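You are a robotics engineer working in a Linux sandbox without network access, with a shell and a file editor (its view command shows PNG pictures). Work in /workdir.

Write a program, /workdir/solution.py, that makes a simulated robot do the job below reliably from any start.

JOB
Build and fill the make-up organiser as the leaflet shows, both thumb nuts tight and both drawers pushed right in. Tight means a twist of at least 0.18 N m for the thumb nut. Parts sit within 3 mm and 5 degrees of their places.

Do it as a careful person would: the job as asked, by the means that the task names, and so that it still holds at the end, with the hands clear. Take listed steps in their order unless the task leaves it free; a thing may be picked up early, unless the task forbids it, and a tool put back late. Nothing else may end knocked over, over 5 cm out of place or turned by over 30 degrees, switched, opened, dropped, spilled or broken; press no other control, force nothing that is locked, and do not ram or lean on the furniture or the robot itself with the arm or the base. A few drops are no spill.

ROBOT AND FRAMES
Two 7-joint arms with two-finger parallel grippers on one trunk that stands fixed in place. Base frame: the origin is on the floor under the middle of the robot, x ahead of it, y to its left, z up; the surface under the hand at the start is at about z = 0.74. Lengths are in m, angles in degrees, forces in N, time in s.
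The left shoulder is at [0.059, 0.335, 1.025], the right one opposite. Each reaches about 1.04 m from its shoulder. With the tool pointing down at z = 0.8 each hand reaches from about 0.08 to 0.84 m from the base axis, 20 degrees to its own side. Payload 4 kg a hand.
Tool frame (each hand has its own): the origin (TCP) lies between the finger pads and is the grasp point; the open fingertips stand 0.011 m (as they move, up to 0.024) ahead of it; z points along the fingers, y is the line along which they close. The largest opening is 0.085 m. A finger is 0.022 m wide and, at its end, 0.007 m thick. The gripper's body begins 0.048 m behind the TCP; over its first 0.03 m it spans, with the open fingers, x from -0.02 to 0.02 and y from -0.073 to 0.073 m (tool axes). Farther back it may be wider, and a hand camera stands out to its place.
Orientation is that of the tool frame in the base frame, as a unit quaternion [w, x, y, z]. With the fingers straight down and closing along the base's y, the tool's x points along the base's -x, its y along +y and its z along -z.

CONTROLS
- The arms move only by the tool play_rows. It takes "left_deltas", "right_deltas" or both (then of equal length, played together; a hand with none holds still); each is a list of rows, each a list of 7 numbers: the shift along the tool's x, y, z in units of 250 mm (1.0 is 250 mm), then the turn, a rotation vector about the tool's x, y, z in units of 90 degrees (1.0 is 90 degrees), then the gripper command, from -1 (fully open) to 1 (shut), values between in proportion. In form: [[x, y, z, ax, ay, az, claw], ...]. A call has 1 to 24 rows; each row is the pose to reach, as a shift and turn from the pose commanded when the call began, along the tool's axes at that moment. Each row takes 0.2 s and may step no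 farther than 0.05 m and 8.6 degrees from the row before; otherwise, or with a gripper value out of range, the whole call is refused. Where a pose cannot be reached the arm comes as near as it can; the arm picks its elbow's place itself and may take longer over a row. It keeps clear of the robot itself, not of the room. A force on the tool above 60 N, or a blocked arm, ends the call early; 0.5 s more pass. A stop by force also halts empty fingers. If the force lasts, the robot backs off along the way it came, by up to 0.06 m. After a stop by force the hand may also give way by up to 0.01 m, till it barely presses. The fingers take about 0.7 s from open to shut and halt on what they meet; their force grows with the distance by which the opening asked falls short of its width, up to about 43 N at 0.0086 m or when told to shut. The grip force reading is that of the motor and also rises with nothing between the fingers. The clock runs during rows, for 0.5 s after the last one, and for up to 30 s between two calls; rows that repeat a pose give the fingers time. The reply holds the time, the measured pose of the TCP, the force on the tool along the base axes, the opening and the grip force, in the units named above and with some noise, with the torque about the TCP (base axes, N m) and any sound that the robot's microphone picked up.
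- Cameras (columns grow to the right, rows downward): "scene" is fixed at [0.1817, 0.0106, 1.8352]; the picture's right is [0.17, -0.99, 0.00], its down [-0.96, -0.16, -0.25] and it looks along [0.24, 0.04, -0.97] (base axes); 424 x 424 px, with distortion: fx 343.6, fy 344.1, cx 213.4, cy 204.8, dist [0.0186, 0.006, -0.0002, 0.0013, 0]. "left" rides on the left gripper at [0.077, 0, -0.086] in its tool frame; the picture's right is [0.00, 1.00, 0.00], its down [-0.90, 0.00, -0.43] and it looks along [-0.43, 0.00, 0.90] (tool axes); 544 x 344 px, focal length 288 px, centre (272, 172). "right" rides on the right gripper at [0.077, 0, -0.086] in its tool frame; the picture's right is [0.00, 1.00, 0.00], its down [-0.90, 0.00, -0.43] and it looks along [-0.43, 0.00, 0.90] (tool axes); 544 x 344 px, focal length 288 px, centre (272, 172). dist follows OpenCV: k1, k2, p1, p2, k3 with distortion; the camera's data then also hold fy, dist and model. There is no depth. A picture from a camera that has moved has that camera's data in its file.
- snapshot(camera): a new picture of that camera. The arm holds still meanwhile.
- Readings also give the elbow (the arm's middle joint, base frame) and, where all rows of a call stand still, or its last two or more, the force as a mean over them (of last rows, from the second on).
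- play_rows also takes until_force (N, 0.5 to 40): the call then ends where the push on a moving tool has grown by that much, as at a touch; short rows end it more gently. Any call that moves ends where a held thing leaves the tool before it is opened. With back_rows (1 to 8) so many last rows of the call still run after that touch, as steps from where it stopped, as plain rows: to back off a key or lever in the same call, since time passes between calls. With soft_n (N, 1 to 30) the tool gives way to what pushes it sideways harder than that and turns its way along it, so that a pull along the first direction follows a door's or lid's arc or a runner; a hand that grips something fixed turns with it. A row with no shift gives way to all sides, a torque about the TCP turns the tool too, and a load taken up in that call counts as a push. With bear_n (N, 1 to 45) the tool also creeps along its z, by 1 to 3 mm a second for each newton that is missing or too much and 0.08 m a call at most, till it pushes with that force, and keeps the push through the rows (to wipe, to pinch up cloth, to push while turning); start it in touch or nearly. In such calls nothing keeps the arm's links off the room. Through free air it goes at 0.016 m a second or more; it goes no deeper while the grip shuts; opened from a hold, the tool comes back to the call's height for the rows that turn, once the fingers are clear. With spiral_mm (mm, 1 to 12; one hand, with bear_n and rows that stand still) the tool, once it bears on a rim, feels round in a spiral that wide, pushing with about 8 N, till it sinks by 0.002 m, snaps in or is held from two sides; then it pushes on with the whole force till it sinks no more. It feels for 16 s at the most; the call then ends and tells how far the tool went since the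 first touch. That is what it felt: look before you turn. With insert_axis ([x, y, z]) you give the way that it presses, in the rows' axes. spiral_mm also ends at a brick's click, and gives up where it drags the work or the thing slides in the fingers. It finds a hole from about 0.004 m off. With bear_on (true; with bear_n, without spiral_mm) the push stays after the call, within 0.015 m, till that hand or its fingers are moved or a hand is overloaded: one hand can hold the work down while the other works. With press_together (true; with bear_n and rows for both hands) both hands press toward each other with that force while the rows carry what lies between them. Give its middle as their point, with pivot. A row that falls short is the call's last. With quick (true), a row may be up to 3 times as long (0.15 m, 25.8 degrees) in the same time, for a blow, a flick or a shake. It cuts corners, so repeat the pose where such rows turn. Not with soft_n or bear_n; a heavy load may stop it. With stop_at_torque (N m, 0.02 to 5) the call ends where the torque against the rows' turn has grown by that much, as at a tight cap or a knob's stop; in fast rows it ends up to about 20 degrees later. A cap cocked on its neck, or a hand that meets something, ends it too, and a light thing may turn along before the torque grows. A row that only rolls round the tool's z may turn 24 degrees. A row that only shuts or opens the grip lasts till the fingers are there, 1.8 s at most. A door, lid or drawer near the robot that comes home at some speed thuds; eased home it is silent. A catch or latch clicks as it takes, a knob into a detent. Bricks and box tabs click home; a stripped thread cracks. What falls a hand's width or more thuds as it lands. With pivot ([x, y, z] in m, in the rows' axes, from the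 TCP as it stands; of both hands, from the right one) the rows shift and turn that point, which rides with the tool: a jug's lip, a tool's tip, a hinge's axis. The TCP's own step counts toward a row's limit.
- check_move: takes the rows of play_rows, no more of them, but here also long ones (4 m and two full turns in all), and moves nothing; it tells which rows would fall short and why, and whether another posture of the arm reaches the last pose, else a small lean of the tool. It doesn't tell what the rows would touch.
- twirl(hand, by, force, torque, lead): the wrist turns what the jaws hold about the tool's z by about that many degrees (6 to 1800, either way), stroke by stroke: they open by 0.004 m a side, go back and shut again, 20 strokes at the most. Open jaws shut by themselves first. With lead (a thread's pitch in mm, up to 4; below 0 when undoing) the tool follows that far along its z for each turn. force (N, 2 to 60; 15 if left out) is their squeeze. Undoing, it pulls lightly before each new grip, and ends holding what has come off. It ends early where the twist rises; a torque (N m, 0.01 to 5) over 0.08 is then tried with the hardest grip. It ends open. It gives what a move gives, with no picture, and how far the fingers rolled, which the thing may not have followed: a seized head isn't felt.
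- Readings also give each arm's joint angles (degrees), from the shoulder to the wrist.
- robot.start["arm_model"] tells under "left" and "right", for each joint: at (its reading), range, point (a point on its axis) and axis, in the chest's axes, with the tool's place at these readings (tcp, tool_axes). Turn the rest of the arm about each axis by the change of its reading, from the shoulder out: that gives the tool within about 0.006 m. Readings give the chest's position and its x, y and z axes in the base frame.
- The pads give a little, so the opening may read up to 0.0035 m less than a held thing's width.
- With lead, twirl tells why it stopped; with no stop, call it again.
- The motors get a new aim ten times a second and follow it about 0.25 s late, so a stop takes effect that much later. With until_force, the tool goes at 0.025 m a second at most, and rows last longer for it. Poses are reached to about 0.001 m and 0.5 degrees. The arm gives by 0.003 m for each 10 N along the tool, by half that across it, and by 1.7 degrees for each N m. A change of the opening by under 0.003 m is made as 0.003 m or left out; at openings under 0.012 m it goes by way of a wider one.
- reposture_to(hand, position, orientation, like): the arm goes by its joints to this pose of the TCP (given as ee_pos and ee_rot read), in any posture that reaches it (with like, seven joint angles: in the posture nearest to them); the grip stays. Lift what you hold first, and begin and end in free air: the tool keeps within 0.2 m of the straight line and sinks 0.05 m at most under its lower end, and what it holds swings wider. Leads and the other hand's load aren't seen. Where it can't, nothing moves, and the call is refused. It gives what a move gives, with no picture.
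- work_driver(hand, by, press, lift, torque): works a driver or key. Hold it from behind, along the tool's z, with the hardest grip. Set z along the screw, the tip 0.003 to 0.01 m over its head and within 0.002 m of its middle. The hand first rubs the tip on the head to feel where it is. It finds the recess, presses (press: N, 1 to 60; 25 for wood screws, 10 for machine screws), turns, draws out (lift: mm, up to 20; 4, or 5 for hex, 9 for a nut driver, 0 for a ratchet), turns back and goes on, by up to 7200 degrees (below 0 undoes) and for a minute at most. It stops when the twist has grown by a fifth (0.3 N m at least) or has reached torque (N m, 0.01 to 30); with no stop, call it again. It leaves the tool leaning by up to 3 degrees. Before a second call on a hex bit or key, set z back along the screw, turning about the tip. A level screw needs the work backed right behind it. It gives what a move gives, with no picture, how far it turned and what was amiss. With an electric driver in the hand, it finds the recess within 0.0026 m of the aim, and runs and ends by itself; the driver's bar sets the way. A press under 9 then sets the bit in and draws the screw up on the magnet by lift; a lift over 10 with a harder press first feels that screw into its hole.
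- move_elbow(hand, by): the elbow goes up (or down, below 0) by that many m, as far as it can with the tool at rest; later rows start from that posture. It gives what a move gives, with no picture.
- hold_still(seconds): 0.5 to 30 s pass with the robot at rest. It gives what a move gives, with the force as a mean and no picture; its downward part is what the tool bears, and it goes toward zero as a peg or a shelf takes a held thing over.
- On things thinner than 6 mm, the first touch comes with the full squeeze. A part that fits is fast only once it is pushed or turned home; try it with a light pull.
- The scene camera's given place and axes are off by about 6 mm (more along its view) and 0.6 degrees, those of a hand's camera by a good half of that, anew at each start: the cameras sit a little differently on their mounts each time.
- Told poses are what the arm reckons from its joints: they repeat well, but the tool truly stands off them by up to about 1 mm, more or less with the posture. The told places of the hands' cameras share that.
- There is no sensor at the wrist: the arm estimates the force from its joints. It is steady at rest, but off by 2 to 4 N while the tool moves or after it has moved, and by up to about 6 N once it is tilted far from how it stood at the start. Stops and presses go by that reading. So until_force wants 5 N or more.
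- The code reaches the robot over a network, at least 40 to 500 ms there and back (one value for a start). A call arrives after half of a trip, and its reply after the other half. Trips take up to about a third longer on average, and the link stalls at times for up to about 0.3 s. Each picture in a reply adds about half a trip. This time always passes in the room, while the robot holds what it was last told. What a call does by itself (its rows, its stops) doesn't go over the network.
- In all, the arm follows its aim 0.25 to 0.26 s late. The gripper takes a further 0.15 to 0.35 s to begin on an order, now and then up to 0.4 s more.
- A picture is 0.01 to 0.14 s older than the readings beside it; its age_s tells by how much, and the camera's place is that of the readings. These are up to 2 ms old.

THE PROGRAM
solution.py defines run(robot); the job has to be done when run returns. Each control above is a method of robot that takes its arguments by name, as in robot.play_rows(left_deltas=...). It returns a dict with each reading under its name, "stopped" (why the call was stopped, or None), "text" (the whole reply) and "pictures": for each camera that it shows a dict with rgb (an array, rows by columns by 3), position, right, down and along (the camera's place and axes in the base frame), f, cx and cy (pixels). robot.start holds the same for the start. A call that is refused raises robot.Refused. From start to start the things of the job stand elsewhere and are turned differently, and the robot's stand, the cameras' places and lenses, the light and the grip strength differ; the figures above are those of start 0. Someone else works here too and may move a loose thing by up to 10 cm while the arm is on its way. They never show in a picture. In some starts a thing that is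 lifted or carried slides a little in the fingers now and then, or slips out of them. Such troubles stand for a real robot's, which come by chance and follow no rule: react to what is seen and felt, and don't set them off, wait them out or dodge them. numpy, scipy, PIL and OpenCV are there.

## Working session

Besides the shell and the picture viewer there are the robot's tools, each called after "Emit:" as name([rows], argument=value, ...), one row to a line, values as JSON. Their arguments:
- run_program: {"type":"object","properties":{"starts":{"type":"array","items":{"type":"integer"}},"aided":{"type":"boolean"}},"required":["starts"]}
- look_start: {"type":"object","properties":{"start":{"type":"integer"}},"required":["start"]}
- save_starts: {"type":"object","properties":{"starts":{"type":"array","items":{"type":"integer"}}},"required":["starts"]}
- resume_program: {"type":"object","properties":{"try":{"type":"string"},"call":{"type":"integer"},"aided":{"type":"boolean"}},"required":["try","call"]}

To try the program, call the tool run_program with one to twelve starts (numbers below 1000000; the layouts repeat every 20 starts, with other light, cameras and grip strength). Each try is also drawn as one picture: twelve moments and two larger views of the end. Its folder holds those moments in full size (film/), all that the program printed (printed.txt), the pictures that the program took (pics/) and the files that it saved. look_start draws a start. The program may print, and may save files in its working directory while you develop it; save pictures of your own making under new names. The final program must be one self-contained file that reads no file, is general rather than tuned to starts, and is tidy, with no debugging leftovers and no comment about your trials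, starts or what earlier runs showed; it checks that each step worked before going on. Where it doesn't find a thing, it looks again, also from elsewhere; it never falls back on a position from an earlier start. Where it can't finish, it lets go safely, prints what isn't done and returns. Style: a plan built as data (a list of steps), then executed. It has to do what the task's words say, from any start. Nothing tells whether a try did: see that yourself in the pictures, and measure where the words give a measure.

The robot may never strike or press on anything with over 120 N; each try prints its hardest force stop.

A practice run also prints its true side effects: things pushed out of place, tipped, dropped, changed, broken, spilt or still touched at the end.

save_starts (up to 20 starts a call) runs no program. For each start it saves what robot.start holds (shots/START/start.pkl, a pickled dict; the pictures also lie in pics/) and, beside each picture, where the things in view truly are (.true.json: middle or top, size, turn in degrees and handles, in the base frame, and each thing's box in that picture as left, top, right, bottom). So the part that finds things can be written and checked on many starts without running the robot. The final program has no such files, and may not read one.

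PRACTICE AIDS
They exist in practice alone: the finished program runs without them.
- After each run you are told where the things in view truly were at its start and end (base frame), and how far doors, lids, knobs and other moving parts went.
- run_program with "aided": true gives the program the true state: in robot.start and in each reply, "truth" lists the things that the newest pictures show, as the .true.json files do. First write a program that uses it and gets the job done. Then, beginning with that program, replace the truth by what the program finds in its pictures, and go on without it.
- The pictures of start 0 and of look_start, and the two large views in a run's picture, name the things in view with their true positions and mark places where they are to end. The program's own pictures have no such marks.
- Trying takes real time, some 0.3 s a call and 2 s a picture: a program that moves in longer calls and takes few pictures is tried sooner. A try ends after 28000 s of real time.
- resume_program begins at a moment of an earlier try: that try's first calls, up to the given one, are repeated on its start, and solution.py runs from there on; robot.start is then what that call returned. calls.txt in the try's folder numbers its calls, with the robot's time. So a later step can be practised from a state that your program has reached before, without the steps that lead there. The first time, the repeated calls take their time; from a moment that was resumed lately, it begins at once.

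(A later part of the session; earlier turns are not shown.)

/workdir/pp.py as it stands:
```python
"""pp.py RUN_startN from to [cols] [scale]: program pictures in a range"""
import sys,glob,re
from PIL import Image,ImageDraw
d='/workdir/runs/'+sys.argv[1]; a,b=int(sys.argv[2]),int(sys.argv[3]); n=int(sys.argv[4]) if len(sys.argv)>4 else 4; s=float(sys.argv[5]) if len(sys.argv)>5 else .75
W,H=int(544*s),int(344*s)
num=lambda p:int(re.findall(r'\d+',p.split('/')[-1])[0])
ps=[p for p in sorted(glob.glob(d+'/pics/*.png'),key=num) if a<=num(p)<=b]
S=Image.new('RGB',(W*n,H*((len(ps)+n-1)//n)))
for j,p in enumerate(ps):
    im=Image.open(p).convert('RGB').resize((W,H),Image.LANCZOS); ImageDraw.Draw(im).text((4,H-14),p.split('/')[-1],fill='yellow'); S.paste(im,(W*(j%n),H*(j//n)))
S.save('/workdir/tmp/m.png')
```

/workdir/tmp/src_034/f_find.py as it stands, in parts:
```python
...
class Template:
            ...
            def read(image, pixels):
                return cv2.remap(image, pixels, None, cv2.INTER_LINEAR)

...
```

View /workdir/runs/034_start50/film.png

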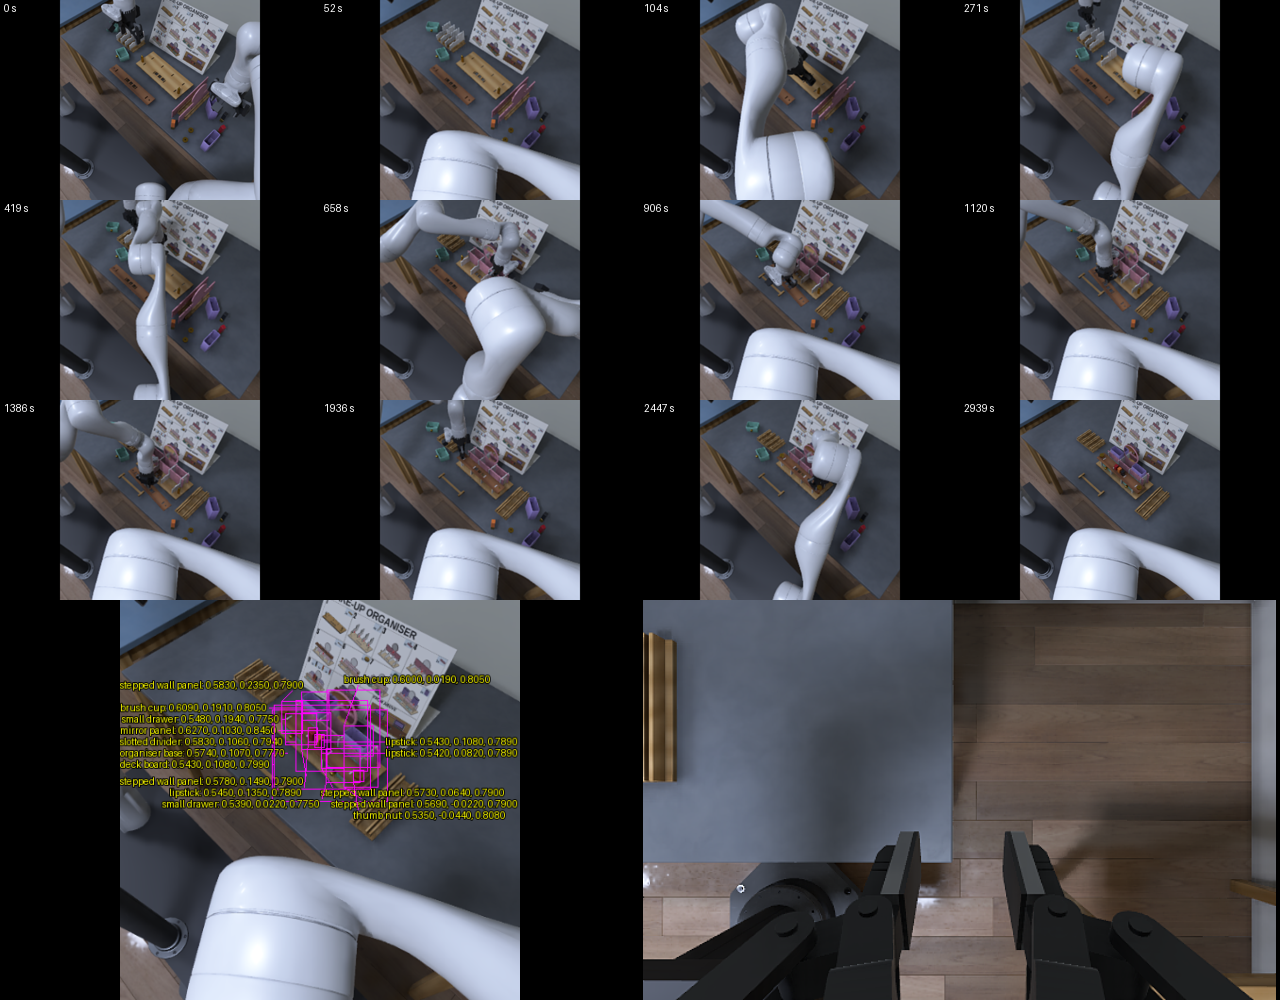

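```bash
cd /workdir && ls runs/034_start50/pics | grep png | sed -n '95,215p' | tr '\n' ' '; awk '$2>650 && $2<1000' runs/034_start50/calls.txt | awk '{printf "%s:%d:%s ",$1,$2,substr($4,1,4)}'; python - <<'EOF'
import json,glob
p=sorted(glob.glob('/workdir/runs/034_start50/pics/*.json'))[120]
print(p,open(p).read()[:600])
EOF
```

```text
1226_left.png 122_right.png 1231_left.png 1237_right.png 123_left.png 1241_right.png 1246_right.png 1252_left.png 1253_right.png 1256_left.png 1257_right.png 1263_left.png 1264_right.png 126_right.png 127_left.png 133_right.png 134_left.png 137_left.png 141_left.png 146_left.png 155_left.png 159_left.png 164_left.png 167_left.png 172_left.png 176_left.png 180_left.png 186_left.png 189_left.png 195_right.png 199_right.png 206_right.png 211_left.png 212_right.png 214_left.png 215_right.png 218_left.png 219_right.png 225_left.png 226_right.png 230_left.png 234_left.png 239_left.png 246_right.png 247_left.png 250_right.png 251_left.png 254_right.png 255_left.png 263_right.png 264_left.png 267_left.png 271_left.png 275_left.png 282_right.png 283_left.png 285_right.png 286_left.png 289_right.png 290_left.png 296_right.png 297_left.png 301_left.png 305_left.png 309_left.png 314_right.png 315_left.png 317_right.png 318_left.png 321_right.png 322_left.png 325_right.png 326_left.png 332_right.png 333_left.png 340_left.png 345_left.png 349_left.png 355_right.png 356_left.png 359_right.png 360_left.png 363_right.png 364_left.png 370_right.png 371_left.png 376_left.png 380_left.png 385_left.png 391_right.png 392_left.png 395_right.png 396_left.png 410_left.png 414_left.png 417_left.png 420_left.png 425_left.png 430_left.png 434_left.png 441_left.png 446_left.png 450_left.png 453_left.png 457_left.png 464_right.png 469_right.png 477_left.png 481_left.png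 485_left.png 488_left.png 493_left.png 504_left.png 508_left.png 513_left.png 516_left.png 520_left.png 534_left.png 538_left.png 541_left.png 544_left.png 318:650:play 319:651:hold 320:652:snap 321:652:snap 322:657:play 323:659:play 324:661:play 325:663:hold 326:663:snap 327:663:snap 328:667:play 329:672:play 330:676:play 331:677:hold 332:677:snap 333:679:play 334:682:play 335:683:hold 336:683:snap 337:686:play 338:687:play 339:689:play 340:691:hold 341:691:snap 342:695:play 343:700:play 344:703:play 345:704:hold 346:704:snap 347:705:snap 348:713:play 349:714:hold 350:714:snap 351:715:snap 352:725:play 353:726:play 354:727:play 355:728:hold 356:731:play 357:732:hold 358:734:play 359:739:play 360:740:play 361:742:play 362:745:play 363:746:hold 364:746:snap 365:751:play 366:753:play 367:754:hold 368:755:snap 369:757:play 370:758:hold 371:759:snap 372:767:play 373:768:hold 374:768:snap 375:773:play 376:775:play 377:777:hold 378:777:snap 379:781:play 380:786:play 381:789:play 382:790:hold 383:790:snap 384:791:play 385:794:play 386:795:hold 387:795:snap 388:797:play 389:798:play 390:801:play 391:802:play 392:805:play 393:806:hold 394:806:snap 395:811:play 396:813:play 397:814:hold 398:814:snap 399:819:play 400:822:play 401:823:hold 402:823:snap 403:828:play 404:829:hold 405:829:snap 406:834:play 407:836:play 408:837:hold 409:837:snap 410:844:play 411:847:play 412:848:play 413:853:play 414:855:play 415:856:hold 416:857:snap 417:858:play 418:860:play 419:861:hold 420:862:snap 421:863:play 422:865:play 423:867:play 424:872:play 425:874:play 426:877:play 427:878:hold 428:879:snap 429:883:play 430:885:play 431:886:hold 432:886:snap 433:891:play 434:894:play 435:895:hold 436:895:snap 437:899:play 438:900:hold 439:900:snap 440:905:play 441:906:play 442:908:hold 443:908:snap 444:917:play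 445:920:play 446:924:play 447:929:play 448:931:play 449:933:play 450:934:play 451:936:play 452:939:play 453:940:hold 454:940:snap 455:945:play 456:946:play 457:948:hold 458:948:snap 459:953:play 460:954:play 461:956:hold 462:956:snap 463:961:play 464:962:hold 465:962:snap 466:967:play 467:968:play 468:970:hold 469:970:snap 470:983:play 471:988:play 472:993:play 473:995:move 474:999:play /workdir/runs/034_start50/pics/180_left.json {"position": [0.6494, 0.2214, 0.8858], "right": [-0.9838, 0.1796, -0.0024], "down": [0.1782, 0.9783, 0.1052], "along": [0.0213, 0.103, -0.9944], "f": 288.3, "cx": 272.0, "cy": 172.0, "age_s": 0.097}
```

```bash
cd /workdir && python pp.py 034_start50 376 545 6 0.48
```

```text
(no output)
```

View /workdir/tmp/m.png

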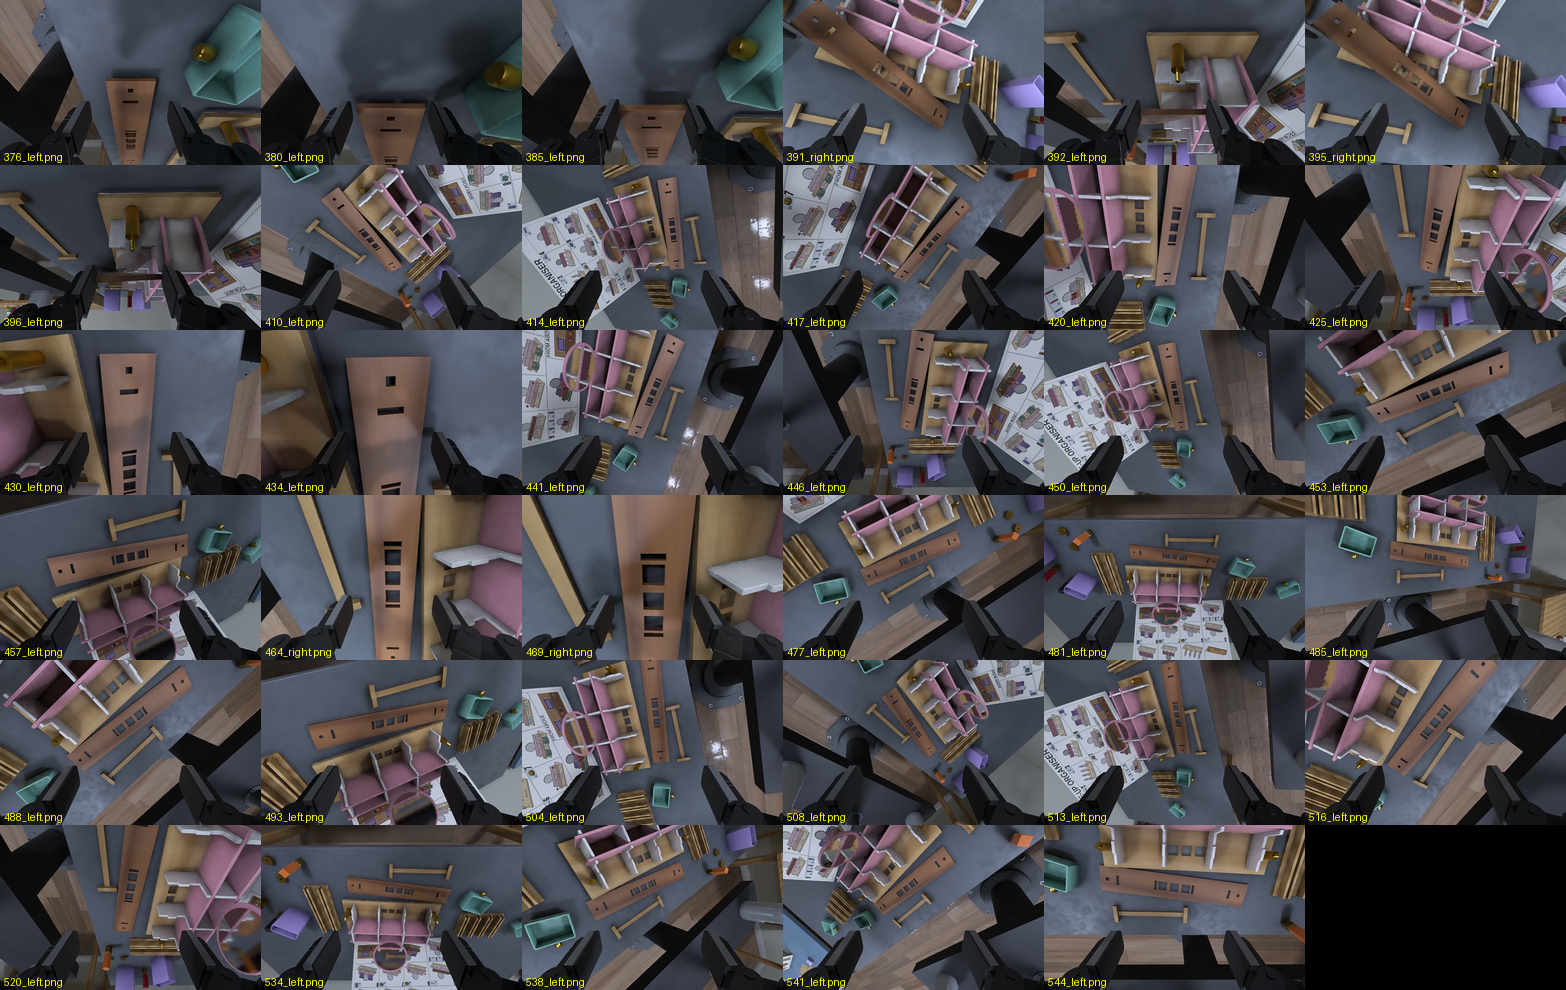

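```bash
cd /workdir && python pp.py 034_start50 546 900 8 0.36; awk '$2>1000 && $2<1800' runs/034_start50/calls.txt | awk '$2-p>9{printf "%s:%d(+%d):%s ",$1,$2,$2-p,substr($4,1,4)} {p=$2}'; cat src/g_grips.py
```

```text
475:1004(+1004):play 

# ---------------------------------------------------------------- ways to hold the parts

def box_gaps(boxes, poses, others):
    """The least gap between `boxes` at each of the poses and the boxes `others`; below 0 where they overlap."""
    own = poses[:, :3, :3].transpose(0, 2, 1)
    fixed = np.broadcast_to(np.eye(3), own.shape)
    axes = np.concatenate([fixed, own, np.cross(own[:, :, None], fixed[:, None]).reshape(-1, 9, 3)], 1)
    lengths = np.linalg.norm(axes, axis=2, keepdims=True)
    axes = np.where(lengths > 1e-3, axes / (lengths + 1e-9), axes[:, :1]).transpose(0, 2, 1).astype(np.float32)
    turned = own.astype(np.float32) @ axes
    middles = boxes.mean(2) @ turned + poses[:, None, :3, 3] @ axes
    halves = np.ptp(boxes, axis=2) / 2 @ np.abs(turned)
    gaps = np.abs(middles[:, :, None] - (others.mean(2) @ axes)[:, None])
    gaps -= halves[:, :, None] + (np.ptp(others, axis=2) / 2 @ np.abs(axes))[:, None]
    return gaps.max(3).min((1, 2))


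def separation(shape, poses, other, pose, enough=0.04):
    """How far a shape at each of the poses stays from another; exact only up to `enough`."""
    poses = inv(pose) @ poses
    gaps = np.linalg.norm(np.maximum(np.abs(poses[:, :3, :3] @ shape.middle + poses[:, :3, 3] - other.middle)
                                     - (other.high - other.middle), 0), axis=1) - shape.radius
    for boxes, others in ((shape.bounds, other.bounds), (shape.boxes, other.bounds), (shape.boxes, other.boxes)):
        near = gaps < enough
        if near.any():
            gaps[near] = box_gaps(boxes, poses[near], others)
    return gaps


class Grip(NamedTuple):
    """The tool's pose in a part's frame, the width held and the opening around it (mm), and how poor a hold it is.

    One that isn't firm will do for carrying the part, but not for putting it in.
    """
    pose: np.ndarray
    width: int
    opening: int
    cost: float
    firm: bool = True


class Pinch(NamedTuple):
    """A family of grips: the fingers lean from `ahead` about the closing direction, and their tips pass a spot by a depth."""
    closing: np.ndarray
    width: int
    opening: int
    cost: float
    leans: Sequence
    spots: list
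    ahead: np.ndarray = -UP


@lru_cache(None)
def grips_of(kind):
    found = []
    for closing, width, opening, cost, leans, spots, ahead in pinches(kind):
        for lean in leans:
            along = Rotation.from_rotvec(np.radians(lean) * closing).apply(unit(ahead - ahead @ closing * closing))
            for side in (1, -1):
                axes = np.c_[np.cross(side * closing, along), side * closing, along]
                poses = np.array([frame(np.array(spot) * MM + along * (depth * MM - fingertip(width * MM)), axes)
                                  for spot, depth in spots])
                fitting = np.flatnonzero(separation(gripper_shape(opening), poses, SHAPES[kind], np.eye(4)) > 0.0012)
                found += [Grip(poses[index], width, opening, cost + 0.25 * index + blindness(SHAPES[kind], poses[index], width),
                               kind not in FRAME_PARTS or np.abs(closing).max() > 0.996) for index in fitting[:2]]
    return found


@lru_cache(None)
def makeshift_grips(kind):
    """The usual grips, also a little to the side or less deep, to lift a part out of a tight place."""
    grips = [grip._replace(pose=grip.pose @ at(aside, 0, -less), cost=grip.cost + abs(aside) / 6 + less, firm=False)
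             for grip, aside, less in product(grips_of(kind), (0, -6, 6), (0, 1.3))]
    return [grip for grip in grips
            if separation(gripper_shape(grip.opening), grip.pose[None], SHAPES[kind], np.eye(4))[0] > 0.0012]


def blindness(shape, tool, width):
    """A cost for a grip in which the hand's own camera sees little of the part."""
    camera = tool @ CAMERA_MOUNT
    across, down, depth = apply(inv(camera), shape.points).T
    shown = (np.abs(across) < 0.9 * depth) & (np.abs(down) < 0.57 * depth)
    shown &= ~hidden(shape.points, camera[:3, 3], [(shape, np.eye(4), -0.0002), (gripper_shape(width, False), tool, 0.0008)])
    levers = np.linalg.norm(shape.points - tool[:3, 3], axis=1)
    return 2 * np.exp(-levers[shown].sum() / levers.sum() / 0.06)


@lru_cache(None)
def pushes_of(kind):
    """Poses in which the shut fingers touch a drawer's knob from the front."""
    found = []
    for roll, pitch, spin in product((-40, -20, -10, 0, 10, 20, 40), (-16, -13, *range(-10, 61, 10)), (90, -90)):
        axes = rot("y", roll) @ rot("x", pitch) @ rot("z", spin) @ rot("y", 180)
        tip = np.array([0, -DRAWER[1] / 2 - KNOB_LENGTH, KNOB_Z]) * MM
        start = frame(tip + axes[:, 2] * (7 * MM * np.cos(np.radians(1.5 * pitch)) - fingertip(0)), axes)
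        poses = moved([start] * 150, np.outer(np.arange(150), (0, -0.2 * MM, 0)))
        touching = np.flatnonzero(separation(gripper_shape(0), poses, SHAPES[kind], np.eye(4)) < 0)
        found.append(Grip(poses[touching[-1]], 0, 0, abs(roll) / 40 + abs(pitch) / 20))
    return found


def edge_pinches(closing, normal, width, spots):
    """Pinches across a sheet that lies flat, or with one of the two edges raised."""
    return [Pinch(closing * np.cos(roll) + normal * np.sin(roll), round(width * np.cos(roll) + SHEET * abs(np.sin(roll))),
                  min(width + 15, 85), 3 + 5 * abs(roll), (0, 180), [(spot, 1 + width / 2 * abs(np.sin(roll)))], -normal)
            for roll in np.radians(range(-30, 31, 3)) for spot in spots]


def pinches(kind):
    """The pinches that suit a part; the dear ones are for a part that has tumbled."""
    x, y, z = np.eye(3)
    upper, around = range(-60, 61, 10), range(-180, 180, 30)
    if kind == "wall":
        return [Pinch(x, 5, 20, 0, upper, [((0, 28, 58), 14), ((0, 28, 63), 11)]),
                *(Pinch(x, 5, 20, 0.3, upper, [((0, along, 58), 14)]) for along in (48, 8)),
                Pinch(x, 5, 20, 1, upper, [((0, -36, 28), 12)]),
                *(Pinch(x, 5, 20, 2.5, around, [((0, *spot), 5)]) for spot in ((-48, 20), (50, 16), (0, 12))),
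                *edge_pinches(z, x, 52, [(0, -33, 18.8)]), *edge_pinches(z, x, 75, [(0, 7, 37.5), (0, 53, 37.5)]),
                *edge_pinches(y, x, 64, [(0, 30, 54)])]
    if kind in ("mirror", "divider"):
        middle = [(0, 160), (-25, 152), (25, 152)] if kind == "mirror" else [(0, 58)]
        rim = list(product((-108, -22, 22, 108), (12,))) + [(-130, 58), (130, 58)] + [(-43, 123), (43, 123)] * (kind == "mirror")
        return [*(Pinch(y, 5, 20, 0, upper, [((along, 0, height), 15)]) for along, height in middle),
                *(Pinch(y, 5, 20, abs(along) / 100, upper, [((along, 0, 58), 14)]) for along in (-100, -86, -72, 72, 86, 100)),
                *(Pinch(y, 5, 20, 3, around, [((along, 0, height), 5)]) for along, height in rim),
                *edge_pinches(z, y, 75, [(along, 0, 37.5) for along in (-20, 20, -72, 72, -105, 105)])]
    if kind == "deck":
        return [*(Pinch(y, 57, 68, 0, range(-50, 51, 10), [((end, 0, 2.5), 9), ((end, 0, 2.5), 5)]) for end in (-160, 160)),
                *edge_pinches(y, z, 57, [(along, 0, 2.5) for along in (0, -100, 100, -155, 155)]),
                *(Pinch(z, 5, 20, 4, around, [((along, side, 2.5), 4)], x) for along in (-50, 0, 50) for side in (-20, 20))]
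    if kind == "nut":
        slants = ((0, (0, 180), 6.5, 3.5), (2, (-20, 20, -160, 160), 8, 2.5), (3, (-42, 42, -138, 138), 9.2, 0),
                  (3, (-110, -90, -70, 70, 90, 110), 8.5, 5))
        return [*(Pinch(rot("z", yaw) @ x, 26, 42, cost, leans, [((0, 0, height), depth)])
                  for cost, leans, height, depth in slants for yaw in range(0, 180, 15)),
                Pinch(z, 13, 28, 2, around, [((0, 0, 6.5), 5)], x)]
    if kind == "drawer":
        knob = [((0, out, KNOB_Z), depth) for out, depth in ((-38, 8), (-40, 8), (-43, 8), (-44.5, 7), (-46, 6), (-49, 5))]
        return [*(Pinch(rot("y", roll) @ x, 15, 32, abs(roll) / 60, range(-75, 76, 15), knob) for roll in range(-45, 46, 15)),
                Pinch(y, 3, 18, 1.5, upper, [((0, 27.7, 27), 10)]),
                *(Pinch(x, 3, 16, 1.5, upper, [((side, -12.5, 28), 10), ((side, -9, 28), 10), ((side, 0, 27), 10)])
                  for side in (-38.2, 38.2)),
                Pinch(x, 15, 32, 2, (150, 180, 210), knob), Pinch(x, 79, 85, 4, around, [((0, 10, 19), 0)]),
                *(Pinch(y, 58, 72, 3, around, [((along, 0, 19), 2)]) for along in (-25, 25)),
                *(Pinch(z, 38, 52, 3, around, [((*spot, 19), 8)], y) for spot in ((-30, 8), (30, 8), (0, 20)))]
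    if kind == "cup":
        return [*(Pinch(y, 36, 50, abs(along) / 60, upper, [((along, 0, 88), 10), ((along, 0, 91), 7)])
                  for along in (-18, 0, 18)),
                *(Pinch(x, 3, 16, 1, upper, [((side, 0, 88), 10), ((side, 0, 92), 7)]) for side in (-37.7, 37.7)),
                Pinch(x, 78, 85, 1.5, upper, [((0, 0, 88), 10), ((0, 0, 91), 7)]),
                *(Pinch(y, 36, 50, 3, around, [((along, 0, height), 8)]) for along in (-24, 24) for height in (15, 45)),
                *(Pinch(x, 78, 85, 4, around, [((0, 0, height), 2)]) for height in (15, 45, 75))]
    return [*(Pinch(closing, 18, 32, 0, upper, [((0, 0, 74), 10), ((0, 0, 75), 7)]) for closing in (x, y)),
            *(Pinch(closing, 18, 32, 1, (-90, -72, -60, 60, 72, 90), [((0, 0, height), 1.5)])
              for closing in (x, y) for height in (70, 25)),
            *(Pinch(closing, 18, 32, 2, (-150, -120, 120, 150, 180), [((0, 0, 12), 4)]) for closing in (x, y)),
            Pinch(z, 82, 85, 6, range(-180, 180, 15), [((0, 0, 41), 3)], x)]


def symmetries(kind):
    """The turns that leave a part as it was."""
    count = {"divider": 2, "deck": 2, "cup": 2, "lipstick": 4, "nut": 24}.get(kind, 1)
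    return [turn("z", 360 * index / count) for index in range(count)]
```

View /workdir/tmp/m.png

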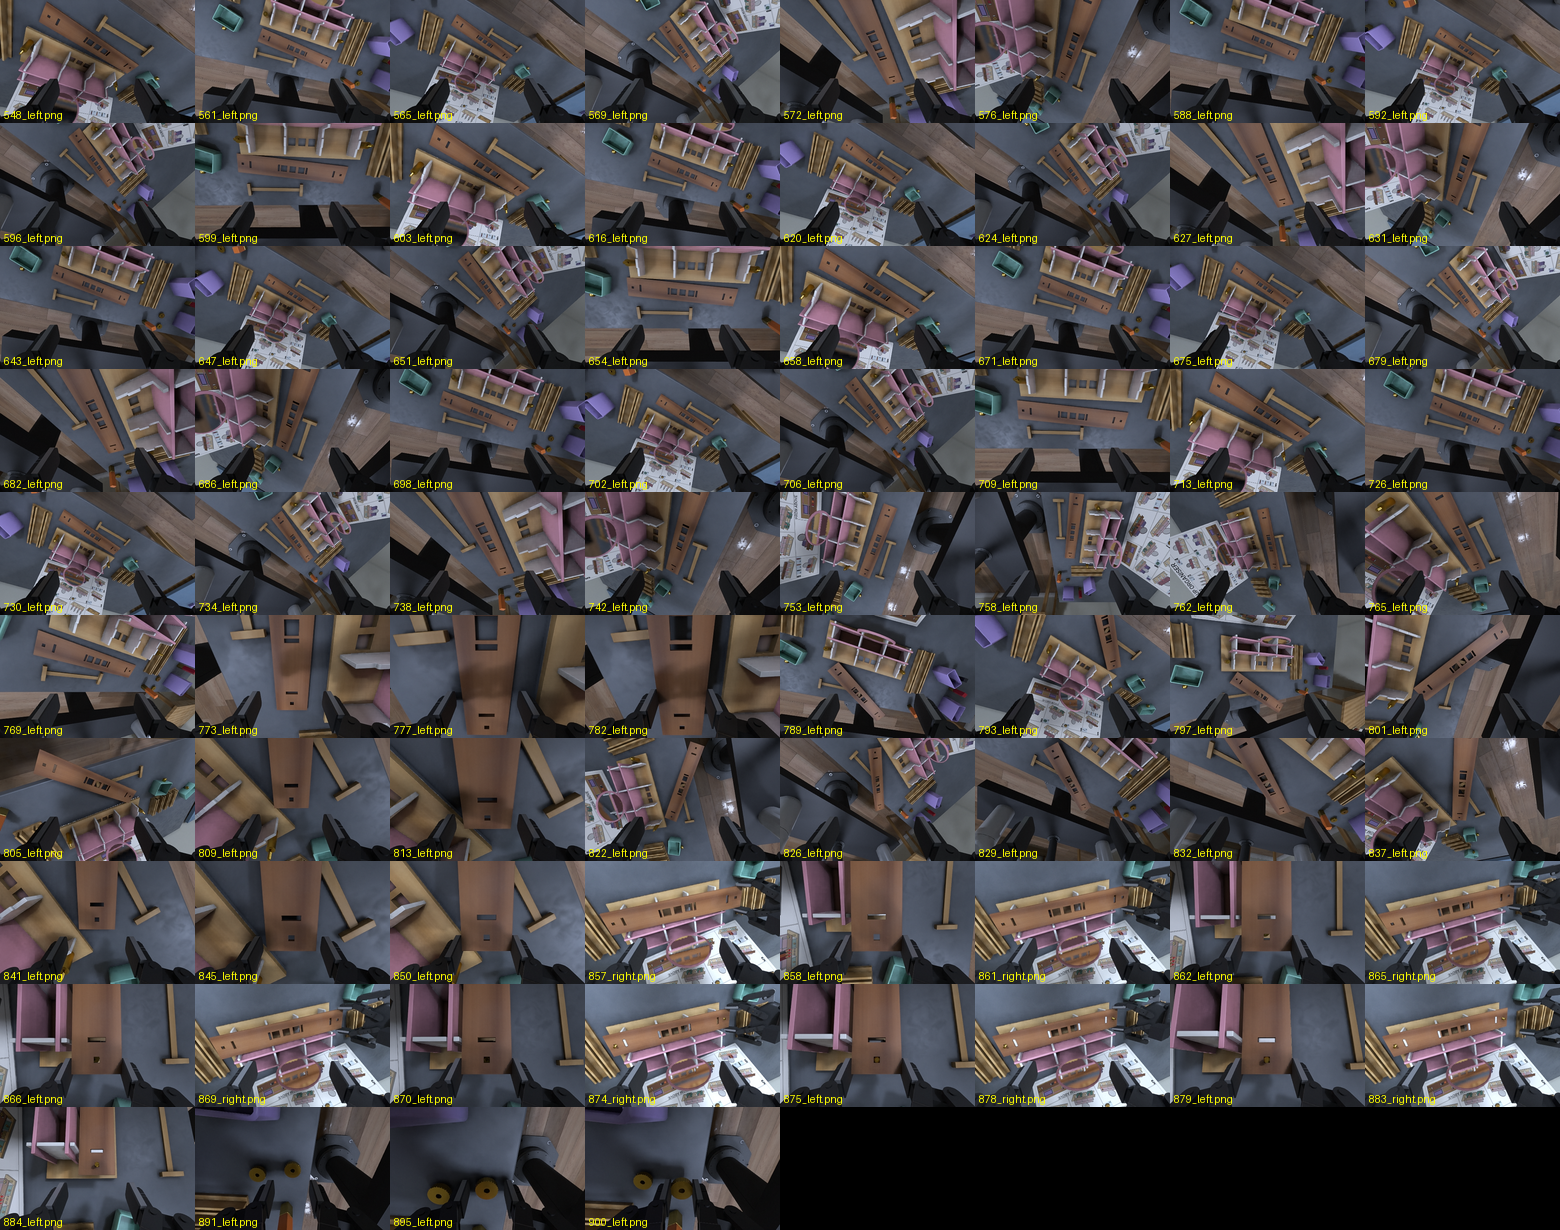

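```bash
cd /workdir && cat src/h_plan.py
```

```text
# ---------------------------------------------------------------- planning moves

ROOMY = 0.025
BACK = 0.05
LIFT = np.array([0 * UP, 0.03 * UP])
TRUNK = Shape([[(-300, 150), (-450, 450), (0, 1150)]])
TABLE_TOP = Shape([[(0, 1500), (-1500, 1500), (-700, 0)]])


class Berth(NamedTuple):
    """A pose for a part, and the shifts that lead from there out into free air."""
    pose: np.ndarray
    way: np.ndarray

    def shifts(self):
        return np.vstack([self.way[:1]] + [np.linspace(a, b, 3)[1:] for a, b in zip(self.way, self.way[1:])])


class Meeting(NamedTuple):
    """A pose in the air at which the other hand takes a part over, and its grip."""
    pose: np.ndarray
    grip: Grip


@lru_cache(None)
def limb_shape(length):
    return Shape([[span(0, 100), span(0, 100), (-length / MM - 30, 50)]])


def other_hand(hand):
    return HANDS[1 - HANDS.index(hand)]


def cheapest(costs, count):
    """The indices of the least finite costs."""
    order = np.argsort(costs, axis=None, kind="stable")[:count]
    return [np.unravel_index(index, costs.shape) for index in order if np.isfinite(costs.flat[index])]


class Planner:
    """Tells which poses and ways are free, from the things known and the arms' build."""

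    def __init__(self, start, things):
        self.things = things
        self.arms = {hand: Kinematics(start, hand) for hand in HANDS}
        self.ignored, self.failed_grips = [], []
        self.area = None

    def obstacles(self, moving=None):
        return [(thing.shape, thing.placed()) for thing in self.things
                if thing.holder not in HANDS and thing is not moving and thing not in self.ignored]

    def clearance(self, shape, poses, obstacles):
        gaps = np.full(len(poses), 0.04)
        for other, pose in obstacles + [(TABLE_TOP, shift(z=TABLE)), (TRUNK, np.eye(4))]:
            gaps = np.minimum(gaps, separation(shape, poses, other, pose))
        return gaps

    def room(self, hand, tools):
        """The least room of the joints (degrees) at each of the poses, whatever the stack's shape."""
        arm = self.arms[hand]
        return arm.room(arm.solve(tools.reshape(-1, 4, 4))).reshape(tools.shape[:-2])

    def limbs(self, hand, tools):
        """The forearm's and the upper arm's shapes and poses."""
        arm = self.arms[hand]
        elbows, wrists = arm.bones(arm.solve(tools))
        limbs = []
        for start, end, length in ((elbows, wrists, arm.fore), (arm.shoulder, elbows, arm.upper)):
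            along = unit(end - start)
            across = unit(np.cross(along, (0.01, 0.02, 1)))
            poses = np.tile(np.eye(4), (len(tools), 1, 1))
            poses[:, :3, :3], poses[:, :3, 3] = np.stack([across, np.cross(along, across), along], 2), end
            limbs.append((limb_shape(length), poses))
        return limbs

    def hand_clearance(self, hand, tools, opening, obstacles):
        """How far the gripper and the forearm stay from everything at each of these poses."""
        gaps = self.clearance(gripper_shape(opening), tools, obstacles)
        forearm, poses = self.limbs(hand, tools)[0]
        for other, pose in obstacles:
            gaps = np.minimum(gaps, separation(forearm, poses, other, pose))
        return gaps

    def arm_clearance(self, hand, tools, load, other):
        """How far an arm and its load stay from the other arm, which is given as (tool pose, load)."""
        def bodies(name, poses, held):
            return (self.limbs(name, poses) + [(gripper_shape(60), poses)]
                    + ([(held.shape, poses @ held.pose)] if held else []))
        theirs = bodies(other_hand(hand), other[0][None], other[1])
        return np.min([separation(shape, poses, their, pose[0], 0.1)
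                       for shape, poses in bodies(hand, tools, load) for their, pose in theirs], 0)

    def is_blocked(self, thing, berth):
        """Whether another loose part lies in a thing's way to its berth."""
        poses = np.array([moved(berth.pose, step) for step in berth.shifts()])
        return any(separation(thing.shape, poses, other.shape, other.pose).min() < 0 for other in self.things
                   if other.holder is None and other.kind in PARTS and other not in [thing] + self.ignored)

    def rate(self, hand, thing, grips, berth):
        """The cost of each grip on a part that comes to a berth or leaves it; inf where it can't be done."""
        tools = berth.pose @ np.array([grip.pose for grip in grips])
        carried = np.stack([moved(tools, step) for step in berth.shifts()], 1)
        emptied = np.stack([carried[:, 0] @ shift(z=-back) for back in (0, BACK / 2, BACK)], 1)
        room = self.room(hand, np.concatenate([carried, emptied], 1)).min(1)
        gaps, obstacles = np.where((room > 0) & (tools[:, 2, 2] < -0.25), 0.04, -1), self.obstacles(thing)
        for stack, sizes in ((emptied, [grip.opening for grip in grips]), (carried, [grip.width for grip in grips])):
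            for size in set(sizes):
                some = (gaps > 0.0012) & (np.array(sizes) == size)
                if some.any():
                    least = self.hand_clearance(hand, stack[some].reshape(-1, 4, 4), size, obstacles)
                    gaps[some] = np.minimum(gaps[some], least.reshape(some.sum(), -1).min(1))
        costs = (np.array([grip.cost for grip in grips]) / 2 + 3 * (1 + tools[:, 2, 2])
                 - 1.5 * self.arms[hand].sign * tools[:, 1, 3]
                 + 1.5 * np.exp(-np.maximum(room, 0) / 10) + np.exp(-np.maximum(gaps, 0) / 0.004))
        for failed in [berth.pose @ grip.pose for other, grip in self.failed_grips if other is thing]:
            costs += np.linalg.norm((tools - failed)[:, :3] @ (0.04, 0, -0.06, 1), axis=1) < 0.018
        return np.where(gaps > 0.0012, costs, np.inf)

    def rate_takings(self, hand, thing, grips):
        """The costs of picking a part up; they are higher where other things hide a small part from the hand's camera."""
        pose = thing.placed()
        cameras = pose @ np.array([grip.pose for grip in grips]) @ shift(z=-BACK) @ CAMERA_MOUNT
        blind = hidden(cameras[:, :3, 3], apply(pose, thing.shape.middle), [(*pair, 0.005) for pair in self.obstacles(thing)])
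        return self.rate(hand, thing, grips, Berth(pose, LIFT)) + 1.5 * blind * (thing.kind in STANDERS)

    def rate_seatings(self, hand, thing, grips, berth):
        """Costs by symmetry of the part (rows) and grip (columns). A nut is turned, so the tool must stand upright on it."""
        turns = symmetries(thing.kind)
        apt = [index for index, grip in enumerate(grips) if grip.firm and (thing.kind != "nut" or grip.pose[2, 2] < -0.985)]
        costs = np.full((len(turns), len(grips)), np.inf)
        if apt and not self.is_blocked(thing, berth):
            turned = [grips[index]._replace(pose=symmetry @ grips[index].pose) for symmetry in turns for index in apt]
            costs[:, apt] = self.rate(hand, thing, turned, berth).reshape(len(turns), -1)
        return costs

    def route(self, hand, start, spin, goal, opening, load=None, other=None, moving=None, effort=0):
        """Rows that lead from one tool pose to another through free air, or None.

        The hand leaves and arrives along straight lines; between those its joints move evenly.
        Where that finds no roomy way, up to `effort` ways that bulge out at random are tried.
        """
        arm, obstacles = self.arms[hand], self.obstacles(moving)

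        def room_unspun(tools):
            return arm.room(arm.solve(tools) * (1, 1, 1, 1, 1, 0))

        def clearance(tools):
            gaps = self.hand_clearance(hand, tools, opening, obstacles)
            if load:
                gaps = np.minimum(gaps, self.clearance(load.shape, tools @ load.pose, obstacles))
            if other:
                gaps = np.minimum(gaps, self.arm_clearance(hand, tools, load, other) * 0.5)
            return gaps

        def lowness(pose):
            """A cost for crossing the table so low that a thing that was moved meanwhile could be in the way."""
            lowest = apply(pose @ load.pose, load.shape.corners)[:, 2].min() if load else np.inf
            crossing = np.linalg.norm((goal - start)[:2, 3]) > 0.1
            return 0.2 * (crossing and min(lowest, pose[2, 3] - 0.025) < TABLE + 0.105)

        def exits(pose):
            inward = unit((arm.shoulder - pose[:3, 3]) * (1, 1, 0))
            least = min(clearance(pose[None])[0] - 0.0005, 0.008)
            found = [(lowness(pose), np.zeros((0, 4, 4)), pose)] if least >= 0.008 else []
            back, slant = -pose[:3, 2], unit(UP + inward)
            for first, second in ((UP, UP), (back, UP), (UP, slant), (unit(2 * UP + inward),) * 2, (back, slant),
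                                  (unit(UP + 2 * inward), slant), (back, back), (unit(2 * UP - inward),) * 2):
                line = moved([pose] * 11, np.cumsum([0.02 * first] * 3 + [0.03 * second] * 8, 0))
                gaps = clearance(line)
                good = np.cumprod((gaps >= least) & (room_unspun(line) > min(room_unspun(pose[None])[0], -3)))
                found += [(0.03 * index + 0.001 * len(found) + lowness(line[index]), line[:index + 1], line[index])
                          for index in (1, 2, 4, 6, 8, 10) if good[index] and gaps[index] > 0.012]
            return found

        if room_unspun(goal[None])[0] < -5:
            return None
        pairs = sorted(product(exits(start), exits(goal)), key=lambda pair: pair[0][0] + pair[1][0])
        random, best = np.random.default_rng(0), (0.008, None)
        courses = [(pair, np.zeros(6)) for pair in pairs[:6] + pairs[6::max(len(pairs) // 30, 1)] + pairs[-3:]]
        courses += [(pairs[random.integers(len(pairs))], random.normal(0, (10, 8, 8, 15, 10, 30)) * index / effort * 2)
                    for index in range(effort if pairs else 0)]
        for ((_, out, first), (_, back, last)), bulge in courses:
            ends = arm.solve(np.array([first, last]))
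            ends[0, 5] = spin + wrap(ends[0, 5] - spin)

            def joints(shares):
                return ends[0] + np.outer(shares, ends[1] - ends[0]) + np.outer(np.sin(np.pi * shares), bulge)

            if bulge.any() and best[0] > 0.016:
                break
            if arm.room(joints(np.linspace(0, 1, 9))).min() < min(arm.room(ends).min() - 1, 5):
                continue
            fine = arm.forward(joints(np.linspace(0, 1, 40)))
            steps = np.maximum(np.linalg.norm(np.diff(fine[:, :3, 3], axis=0), axis=1) / 0.04,
                               Rotation.from_matrix((inv(fine[:-1]) @ fine[1:])[:, :3, :3]).magnitude() / np.radians(7.2))
            travel = np.r_[0, np.cumsum(steps)]
            shares = np.interp(np.linspace(0, travel[-1], 2 * int(travel[-1]) + 3), travel, np.linspace(0, 1, 40))
            middle = arm.forward(joints(shares))
            gaps = clearance(middle)
            away = np.linalg.norm(middle[:, None, :3, 3] - middle[[0, -1], :3, 3], axis=2)
            least = (gaps + np.maximum(ROOMY + 0.002 - gaps[[0, -1]] - 0.3 * away, 0).max(1)).min()
            if least > best[0] and gaps.min() > 0.006:
                best = (least, np.concatenate([out, middle[2::2], back[-2::-1], [goal]]))
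            if best[0] >= ROOMY:
                break
        return best[1]

    def can_carry(self, hand, thing, grip, start, goal):
        """Whether a part can be carried from one pose to another in this grip."""
        start, goal = start @ grip.pose, goal @ grip.pose
        spin = self.arms[hand].solve(start[None])[0, 5]
        return self.route(hand, start, spin, goal, grip.width, Thing(thing.kind, inv(grip.pose)), moving=thing) is not None

    def twist(self, hand, starts, goals):
        """A cost for how far the wrist has to spin between tool poses."""
        spins = [self.arms[hand].solve(poses.reshape(-1, 4, 4))[:, 5].reshape(poses.shape[:-2]) for poses in (starts, goals)]
        return np.abs(spins[1] - spins[0]) / 250

    def seating(self, hand, thing, grip, start, berth):
        """The berth, turned so that a part held in this grip can be brought there from `start`, or None."""
        goals = berth.pose @ np.array(symmetries(thing.kind))
        costs = self.rate_seatings(hand, thing, [grip], berth)[:, 0] + self.twist(hand, start @ grip.pose, goals @ grip.pose)
        for index, in cheapest(costs, 3):
            if self.can_carry(hand, thing, grip, start, moved(goals[index], berth.way[-1])):
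                return Berth(goals[index], berth.way)
        return None

    def good_grips(self, hand, thing, berth, count):
        grips = grips_of(thing.kind)
        return [grips[index] for index, in cheapest(self.rate_seatings(hand, thing, grips, berth).min(0), count)]

    def spot(self, hand, thing, grip, start, takers, shunned=None, stance=np.eye(4)):
        """A free berth on the table for a held part, from which one of the takers (hand, grip) can fetch it."""
        grid = np.array(list(product(np.arange(0.2, 0.8, 0.025), np.arange(-0.6, 0.6, 0.025))))
        grid = grid[[cv2.pointPolygonTest(self.area, (x, y), True) > min(thing.shape.radius / 2, 0.035) for x, y in grid]]
        if shunned is not None:
            grid = grid[np.linalg.norm(grid[:, None] - shunned[:, :2], axis=2).min(1) > 0.16]
        turns = np.array([turn("z", yaw) @ stance for yaw in range(0, 360, 15 if thing.kind in FRAME_PARTS else 30)])
        poses = np.array([shift(x, y, TABLE) @ turns for x, y in grid]).reshape(-1, 4, 4)
        gaps = np.min([separation(thing.shape, poses, *pair) for pair in self.obstacles(thing)], 0)
        poses, gaps = poses[gaps > 0.012], np.minimum(gaps[gaps > 0.012], 0.04)
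        if not len(poses) or not takers:
            return None
        rooms = np.array([self.room(name, poses @ other.pose) for name, other in takers])
        rooms = np.minimum(np.minimum(rooms, self.room(hand, poses @ grip.pose)), 25)
        costs = -rooms / 25 - gaps / 0.03 + np.linalg.norm(poses[:, :3, 3] - start[:3, 3], axis=1)
        costs = np.where(rooms > 3, costs + 0.05 * np.arange(len(takers))[:, None], np.inf)
        for index, in cheapest(costs.min(0), 60):
            berth, (name, other) = Berth(poses[index], LIFT), takers[costs[:, index].argmin()]
            if (np.isfinite(self.rate(hand, thing, [grip], berth) + self.rate(name, thing, [other], berth))[0]
                    and self.can_carry(hand, thing, grip, start, moved(berth.pose, LIFT[-1]))):
                return berth
        return None

    def open_spot(self, hand, thing, grip, start):
        """A free berth at which a held part is laid down as it hangs, within reach of both hands if that can be."""
        hanging = frame(rotation=start[:3, :3]) @ shift(*-thing.shape.middle)
        lowest = min(apply(hanging, thing.shape.surface())[:, 2].min(),
                     apply(hanging @ grip.pose, gripper_shape(grip.width).surface(0.02))[:, 2].min() - 0.004)
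        spots = (self.spot(hand, thing, grip, start, [(taker, grip)], stance=shift(z=-lowest) @ hanging)
                 for taker in (other_hand(hand), hand))
        return next(filter(None, spots), None)

    def meeting(self, hand, thing, grip, start, offered):
        """A meeting at which the other hand takes a held part over in one of the offered grips, or None."""
        taker, obstacles = other_hand(hand), self.obstacles(thing)
        turns = np.concatenate([euler("zx", *np.array(list(product(range(0, 360, 15), (0, 90, -90)))).T),
                                Rotation.random(200, random_state=0).as_matrix()])
        poses = np.array([frame(place, rotation) for rotation in turns
                          for place in product((0.38, 0.48), (-0.1, 0, 0.1), (1.0, 1.08))]) @ shift(*-thing.shape.middle)
        poses = poses[np.min([self.room(hand, poses @ grip.pose @ shift(z=-back)) for back in (0, BACK)], 0) > 5]
        backs = np.array([shift(z=-back) for back in (0, BACK / 2, BACK)])
        apart_by = np.array([min(separation(gripper_shape(other.opening), other.pose @ backs, gripper_shape(grip.opening),
                                            grip.pose @ back).min() for back in backs) for other in offered])
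        shut_by = np.array([separation(gripper_shape(other.width), other.pose[None], gripper_shape(grip.width), grip.pose)[0]
                            for other in offered])
        costs = 0.02 * np.arange(len(offered)) - 50 * np.minimum(apart_by, 0.04) + 3 * ((apart_by < 0.008) | (shut_by < 0.0015))
        costs[(apart_by < 0.005) | (shut_by < -0.001)] = np.inf
        for index, in cheapest(costs, 6) if len(poses) else []:
            given, taken = poses @ grip.pose, poses @ offered[index].pose
            rooms = np.minimum(self.room(hand, given), self.room(taker, taken[:, None] @ backs).min(1))
            costs = np.where(rooms > 5, given[:, 2, 2] + taken[:, 2, 2] - np.minimum(rooms, 25) / 25, np.inf)
            for which, in cheapest(costs, 60):
                limbs = [self.limbs(name, tools[which][None]) for name, tools in ((hand, given), (taker, taken))]
                if (min(separation(*first, second[0], second[1][0], 0.1)[0] for first, second in product(*limbs)) > 0.06
                        and self.hand_clearance(taker, taken[which] @ backs, offered[index].opening, obstacles).min() > 0.03
                        and self.clearance(thing.shape, poses[which][None], obstacles)[0] > 0.03
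                        and self.can_carry(hand, thing, grip, start, poses[which])):
                    return Meeting(poses[which], offered[index])
        return None

    def detour(self, hand, thing, grip, start, offers):
        """Where a held part goes so as to change its grip for one of the offers (hand: grips), or None."""
        if thing.kind in STANDERS:
            berth = self.spot(hand, thing, grip, start, [(name, other) for name in HANDS for other in offers[name][:12]])
            if berth:
                return berth
        return self.meeting(hand, thing, grip, start, offers[other_hand(hand)]) if offers[other_hand(hand)] else None

    def offers(self, thing, berth):
        return {hand: self.good_grips(hand, thing, berth, 80) for hand in HANDS}

    def fetching(self, things, berth):
        """Which hand is to pick up which of the things, and in which grip, for it to get to the berth; or None."""
        grips, goals = grips_of(things[0].kind), berth.pose @ np.array(symmetries(things[0].kind))
        held = np.array([grip.pose for grip in grips])
        takes = np.array([[self.rate_takings(hand, thing, grips) for hand in HANDS] for thing in things])
        puts = np.array([self.rate_seatings(hand, things[0], grips, berth) for hand in HANDS])
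        twists = np.array([[self.twist(hand, thing.placed() @ held, goals[:, None] @ held) for hand in HANDS]
                           for thing in things])
        for which, side, index in cheapest((takes[:, :, None] + puts + twists).min(2), 12):
            thing, hand = things[which], HANDS[side]
            if self.seating(hand, thing, grips[index], moved(thing.placed(), LIFT[-1]), berth):
                return hand, thing, grips[index]
        offers = self.offers(things[0], berth)
        for side in HANDS:
            if things[0].kind not in STANDERS and not offers[other_hand(side)]:
                takes[:, HANDS.index(side)] = np.inf
        candidates = cheapest(takes, 200)
        for which, side, index in candidates[:4] + candidates[4::5] if any(offers.values()) else []:
            thing, hand = things[which], HANDS[side]
            if self.detour(hand, thing, grips[index], moved(thing.placed(), LIFT[-1]), offers):
                return hand, thing, grips[index]
        return None

    def shifting(self, thing):
        """Which hand can at least lift a part and lay it down in the open, and in which grip; or None."""
        grips = makeshift_grips(thing.kind)
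        costs = np.array([self.rate_takings(hand, thing, grips) for hand in HANDS])
        for side, index in cheapest(costs, 40)[::4]:
            if self.open_spot(HANDS[side], thing, grips[index], moved(thing.placed(), LIFT[-1])):
                return HANDS[side], thing, grips[index]
        return None

    def dragging(self, thing):
        """Which hand can press its shut fingers on a part and draw it into the open, from which pose, by which shift; or None."""
        pose, obstacles = thing.placed(), self.obstacles(thing)
        middle, shares = apply(pose, thing.shape.middle), np.linspace(0, 1, 7)[:, None]
        pulls = np.array([rot("z", yaw) @ (length, 0, 0) for length, yaw in product((0.03, 0.06, 0.1), range(0, 360, 30))])
        costs = []
        for pull in pulls:
            gaps = np.array([separation(thing.shape, moved([pose] * 7, shares * pull), *pair) for pair in obstacles])
            outside = max(-cv2.pointPolygonTest(self.area, tuple(middle[:2] + pull[:2]), True), 0)
            free = (gaps.min(1) > np.minimum(gaps[:, 0], 0.003) - 0.001).all()
            costs.append(2 * np.linalg.norm(pull) + 30 * outside + np.exp(-gaps[:, -1] / 0.015).sum() if free else np.inf)
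        azimuth, lean, spin = np.array(list(product(range(0, 360, 10), (1, 15, 30, 45), range(0, 360, 90)))).T
        touches = np.tile(shift(*middle + 0.12 * UP), (len(spin), 1, 1))
        touches[:, :3, :3] = euler("ZYZ", azimuth, 180 - lean, spin)
        touches = touches @ shift(z=-fingertip(0))
        for _ in range(12):
            touches = moved(touches, -np.outer(separation(gripper_shape(0), touches, thing.shape, pose), UP))
        for index, in cheapest(np.array(costs), 12):
            tools = np.stack([moved(touches, step) for step in (BACK * UP, *shares[::2] * pulls[index])], 1)
            gaps = self.clearance(gripper_shape(0), tools.reshape(-1, 4, 4), obstacles).reshape(len(tools), -1).min(1)
            rooms = np.minimum([self.room(hand, tools).min(1) for hand in HANDS], np.minimum(gaps / MM, 20))
            for side, which in cheapest(np.where(rooms > 1.2, lean / 5 - rooms, np.inf), 1):
                return HANDS[side], touches[which], pulls[index]
        return None

    def viewpoints(self, hand, target, distances, tilts, others=()):
        """Free tool poses from which the camera has the target a little above its picture's middle."""
        distance, tilt, azimuth, roll = np.array(list(product(distances, tilts, range(0, 360, 30), range(0, 360, 45)))).T
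        cameras = np.tile(np.eye(4), (len(roll), 1, 1))
        cameras[:, :3, :3] = euler("ZYZ", azimuth, 180 - tilt, roll)
        cameras[:, :3, 3] = target - distance[:, None] * cameras[:, :3, 2]
        tools = cameras @ turn("x", -8) @ inv(CAMERA_MOUNT)
        tools = tools[(self.room(hand, tools) > 10) & (tools[:, 2, 2] < -0.1)]
        if len(tools):
            tools = tools[self.hand_clearance(hand, tools, 85, self.obstacles()) > 0.03]
        for other in others:
            if len(tools):
                tools = tools[self.arm_clearance(hand, tools, None, other) > 0.06]
        return tools
```

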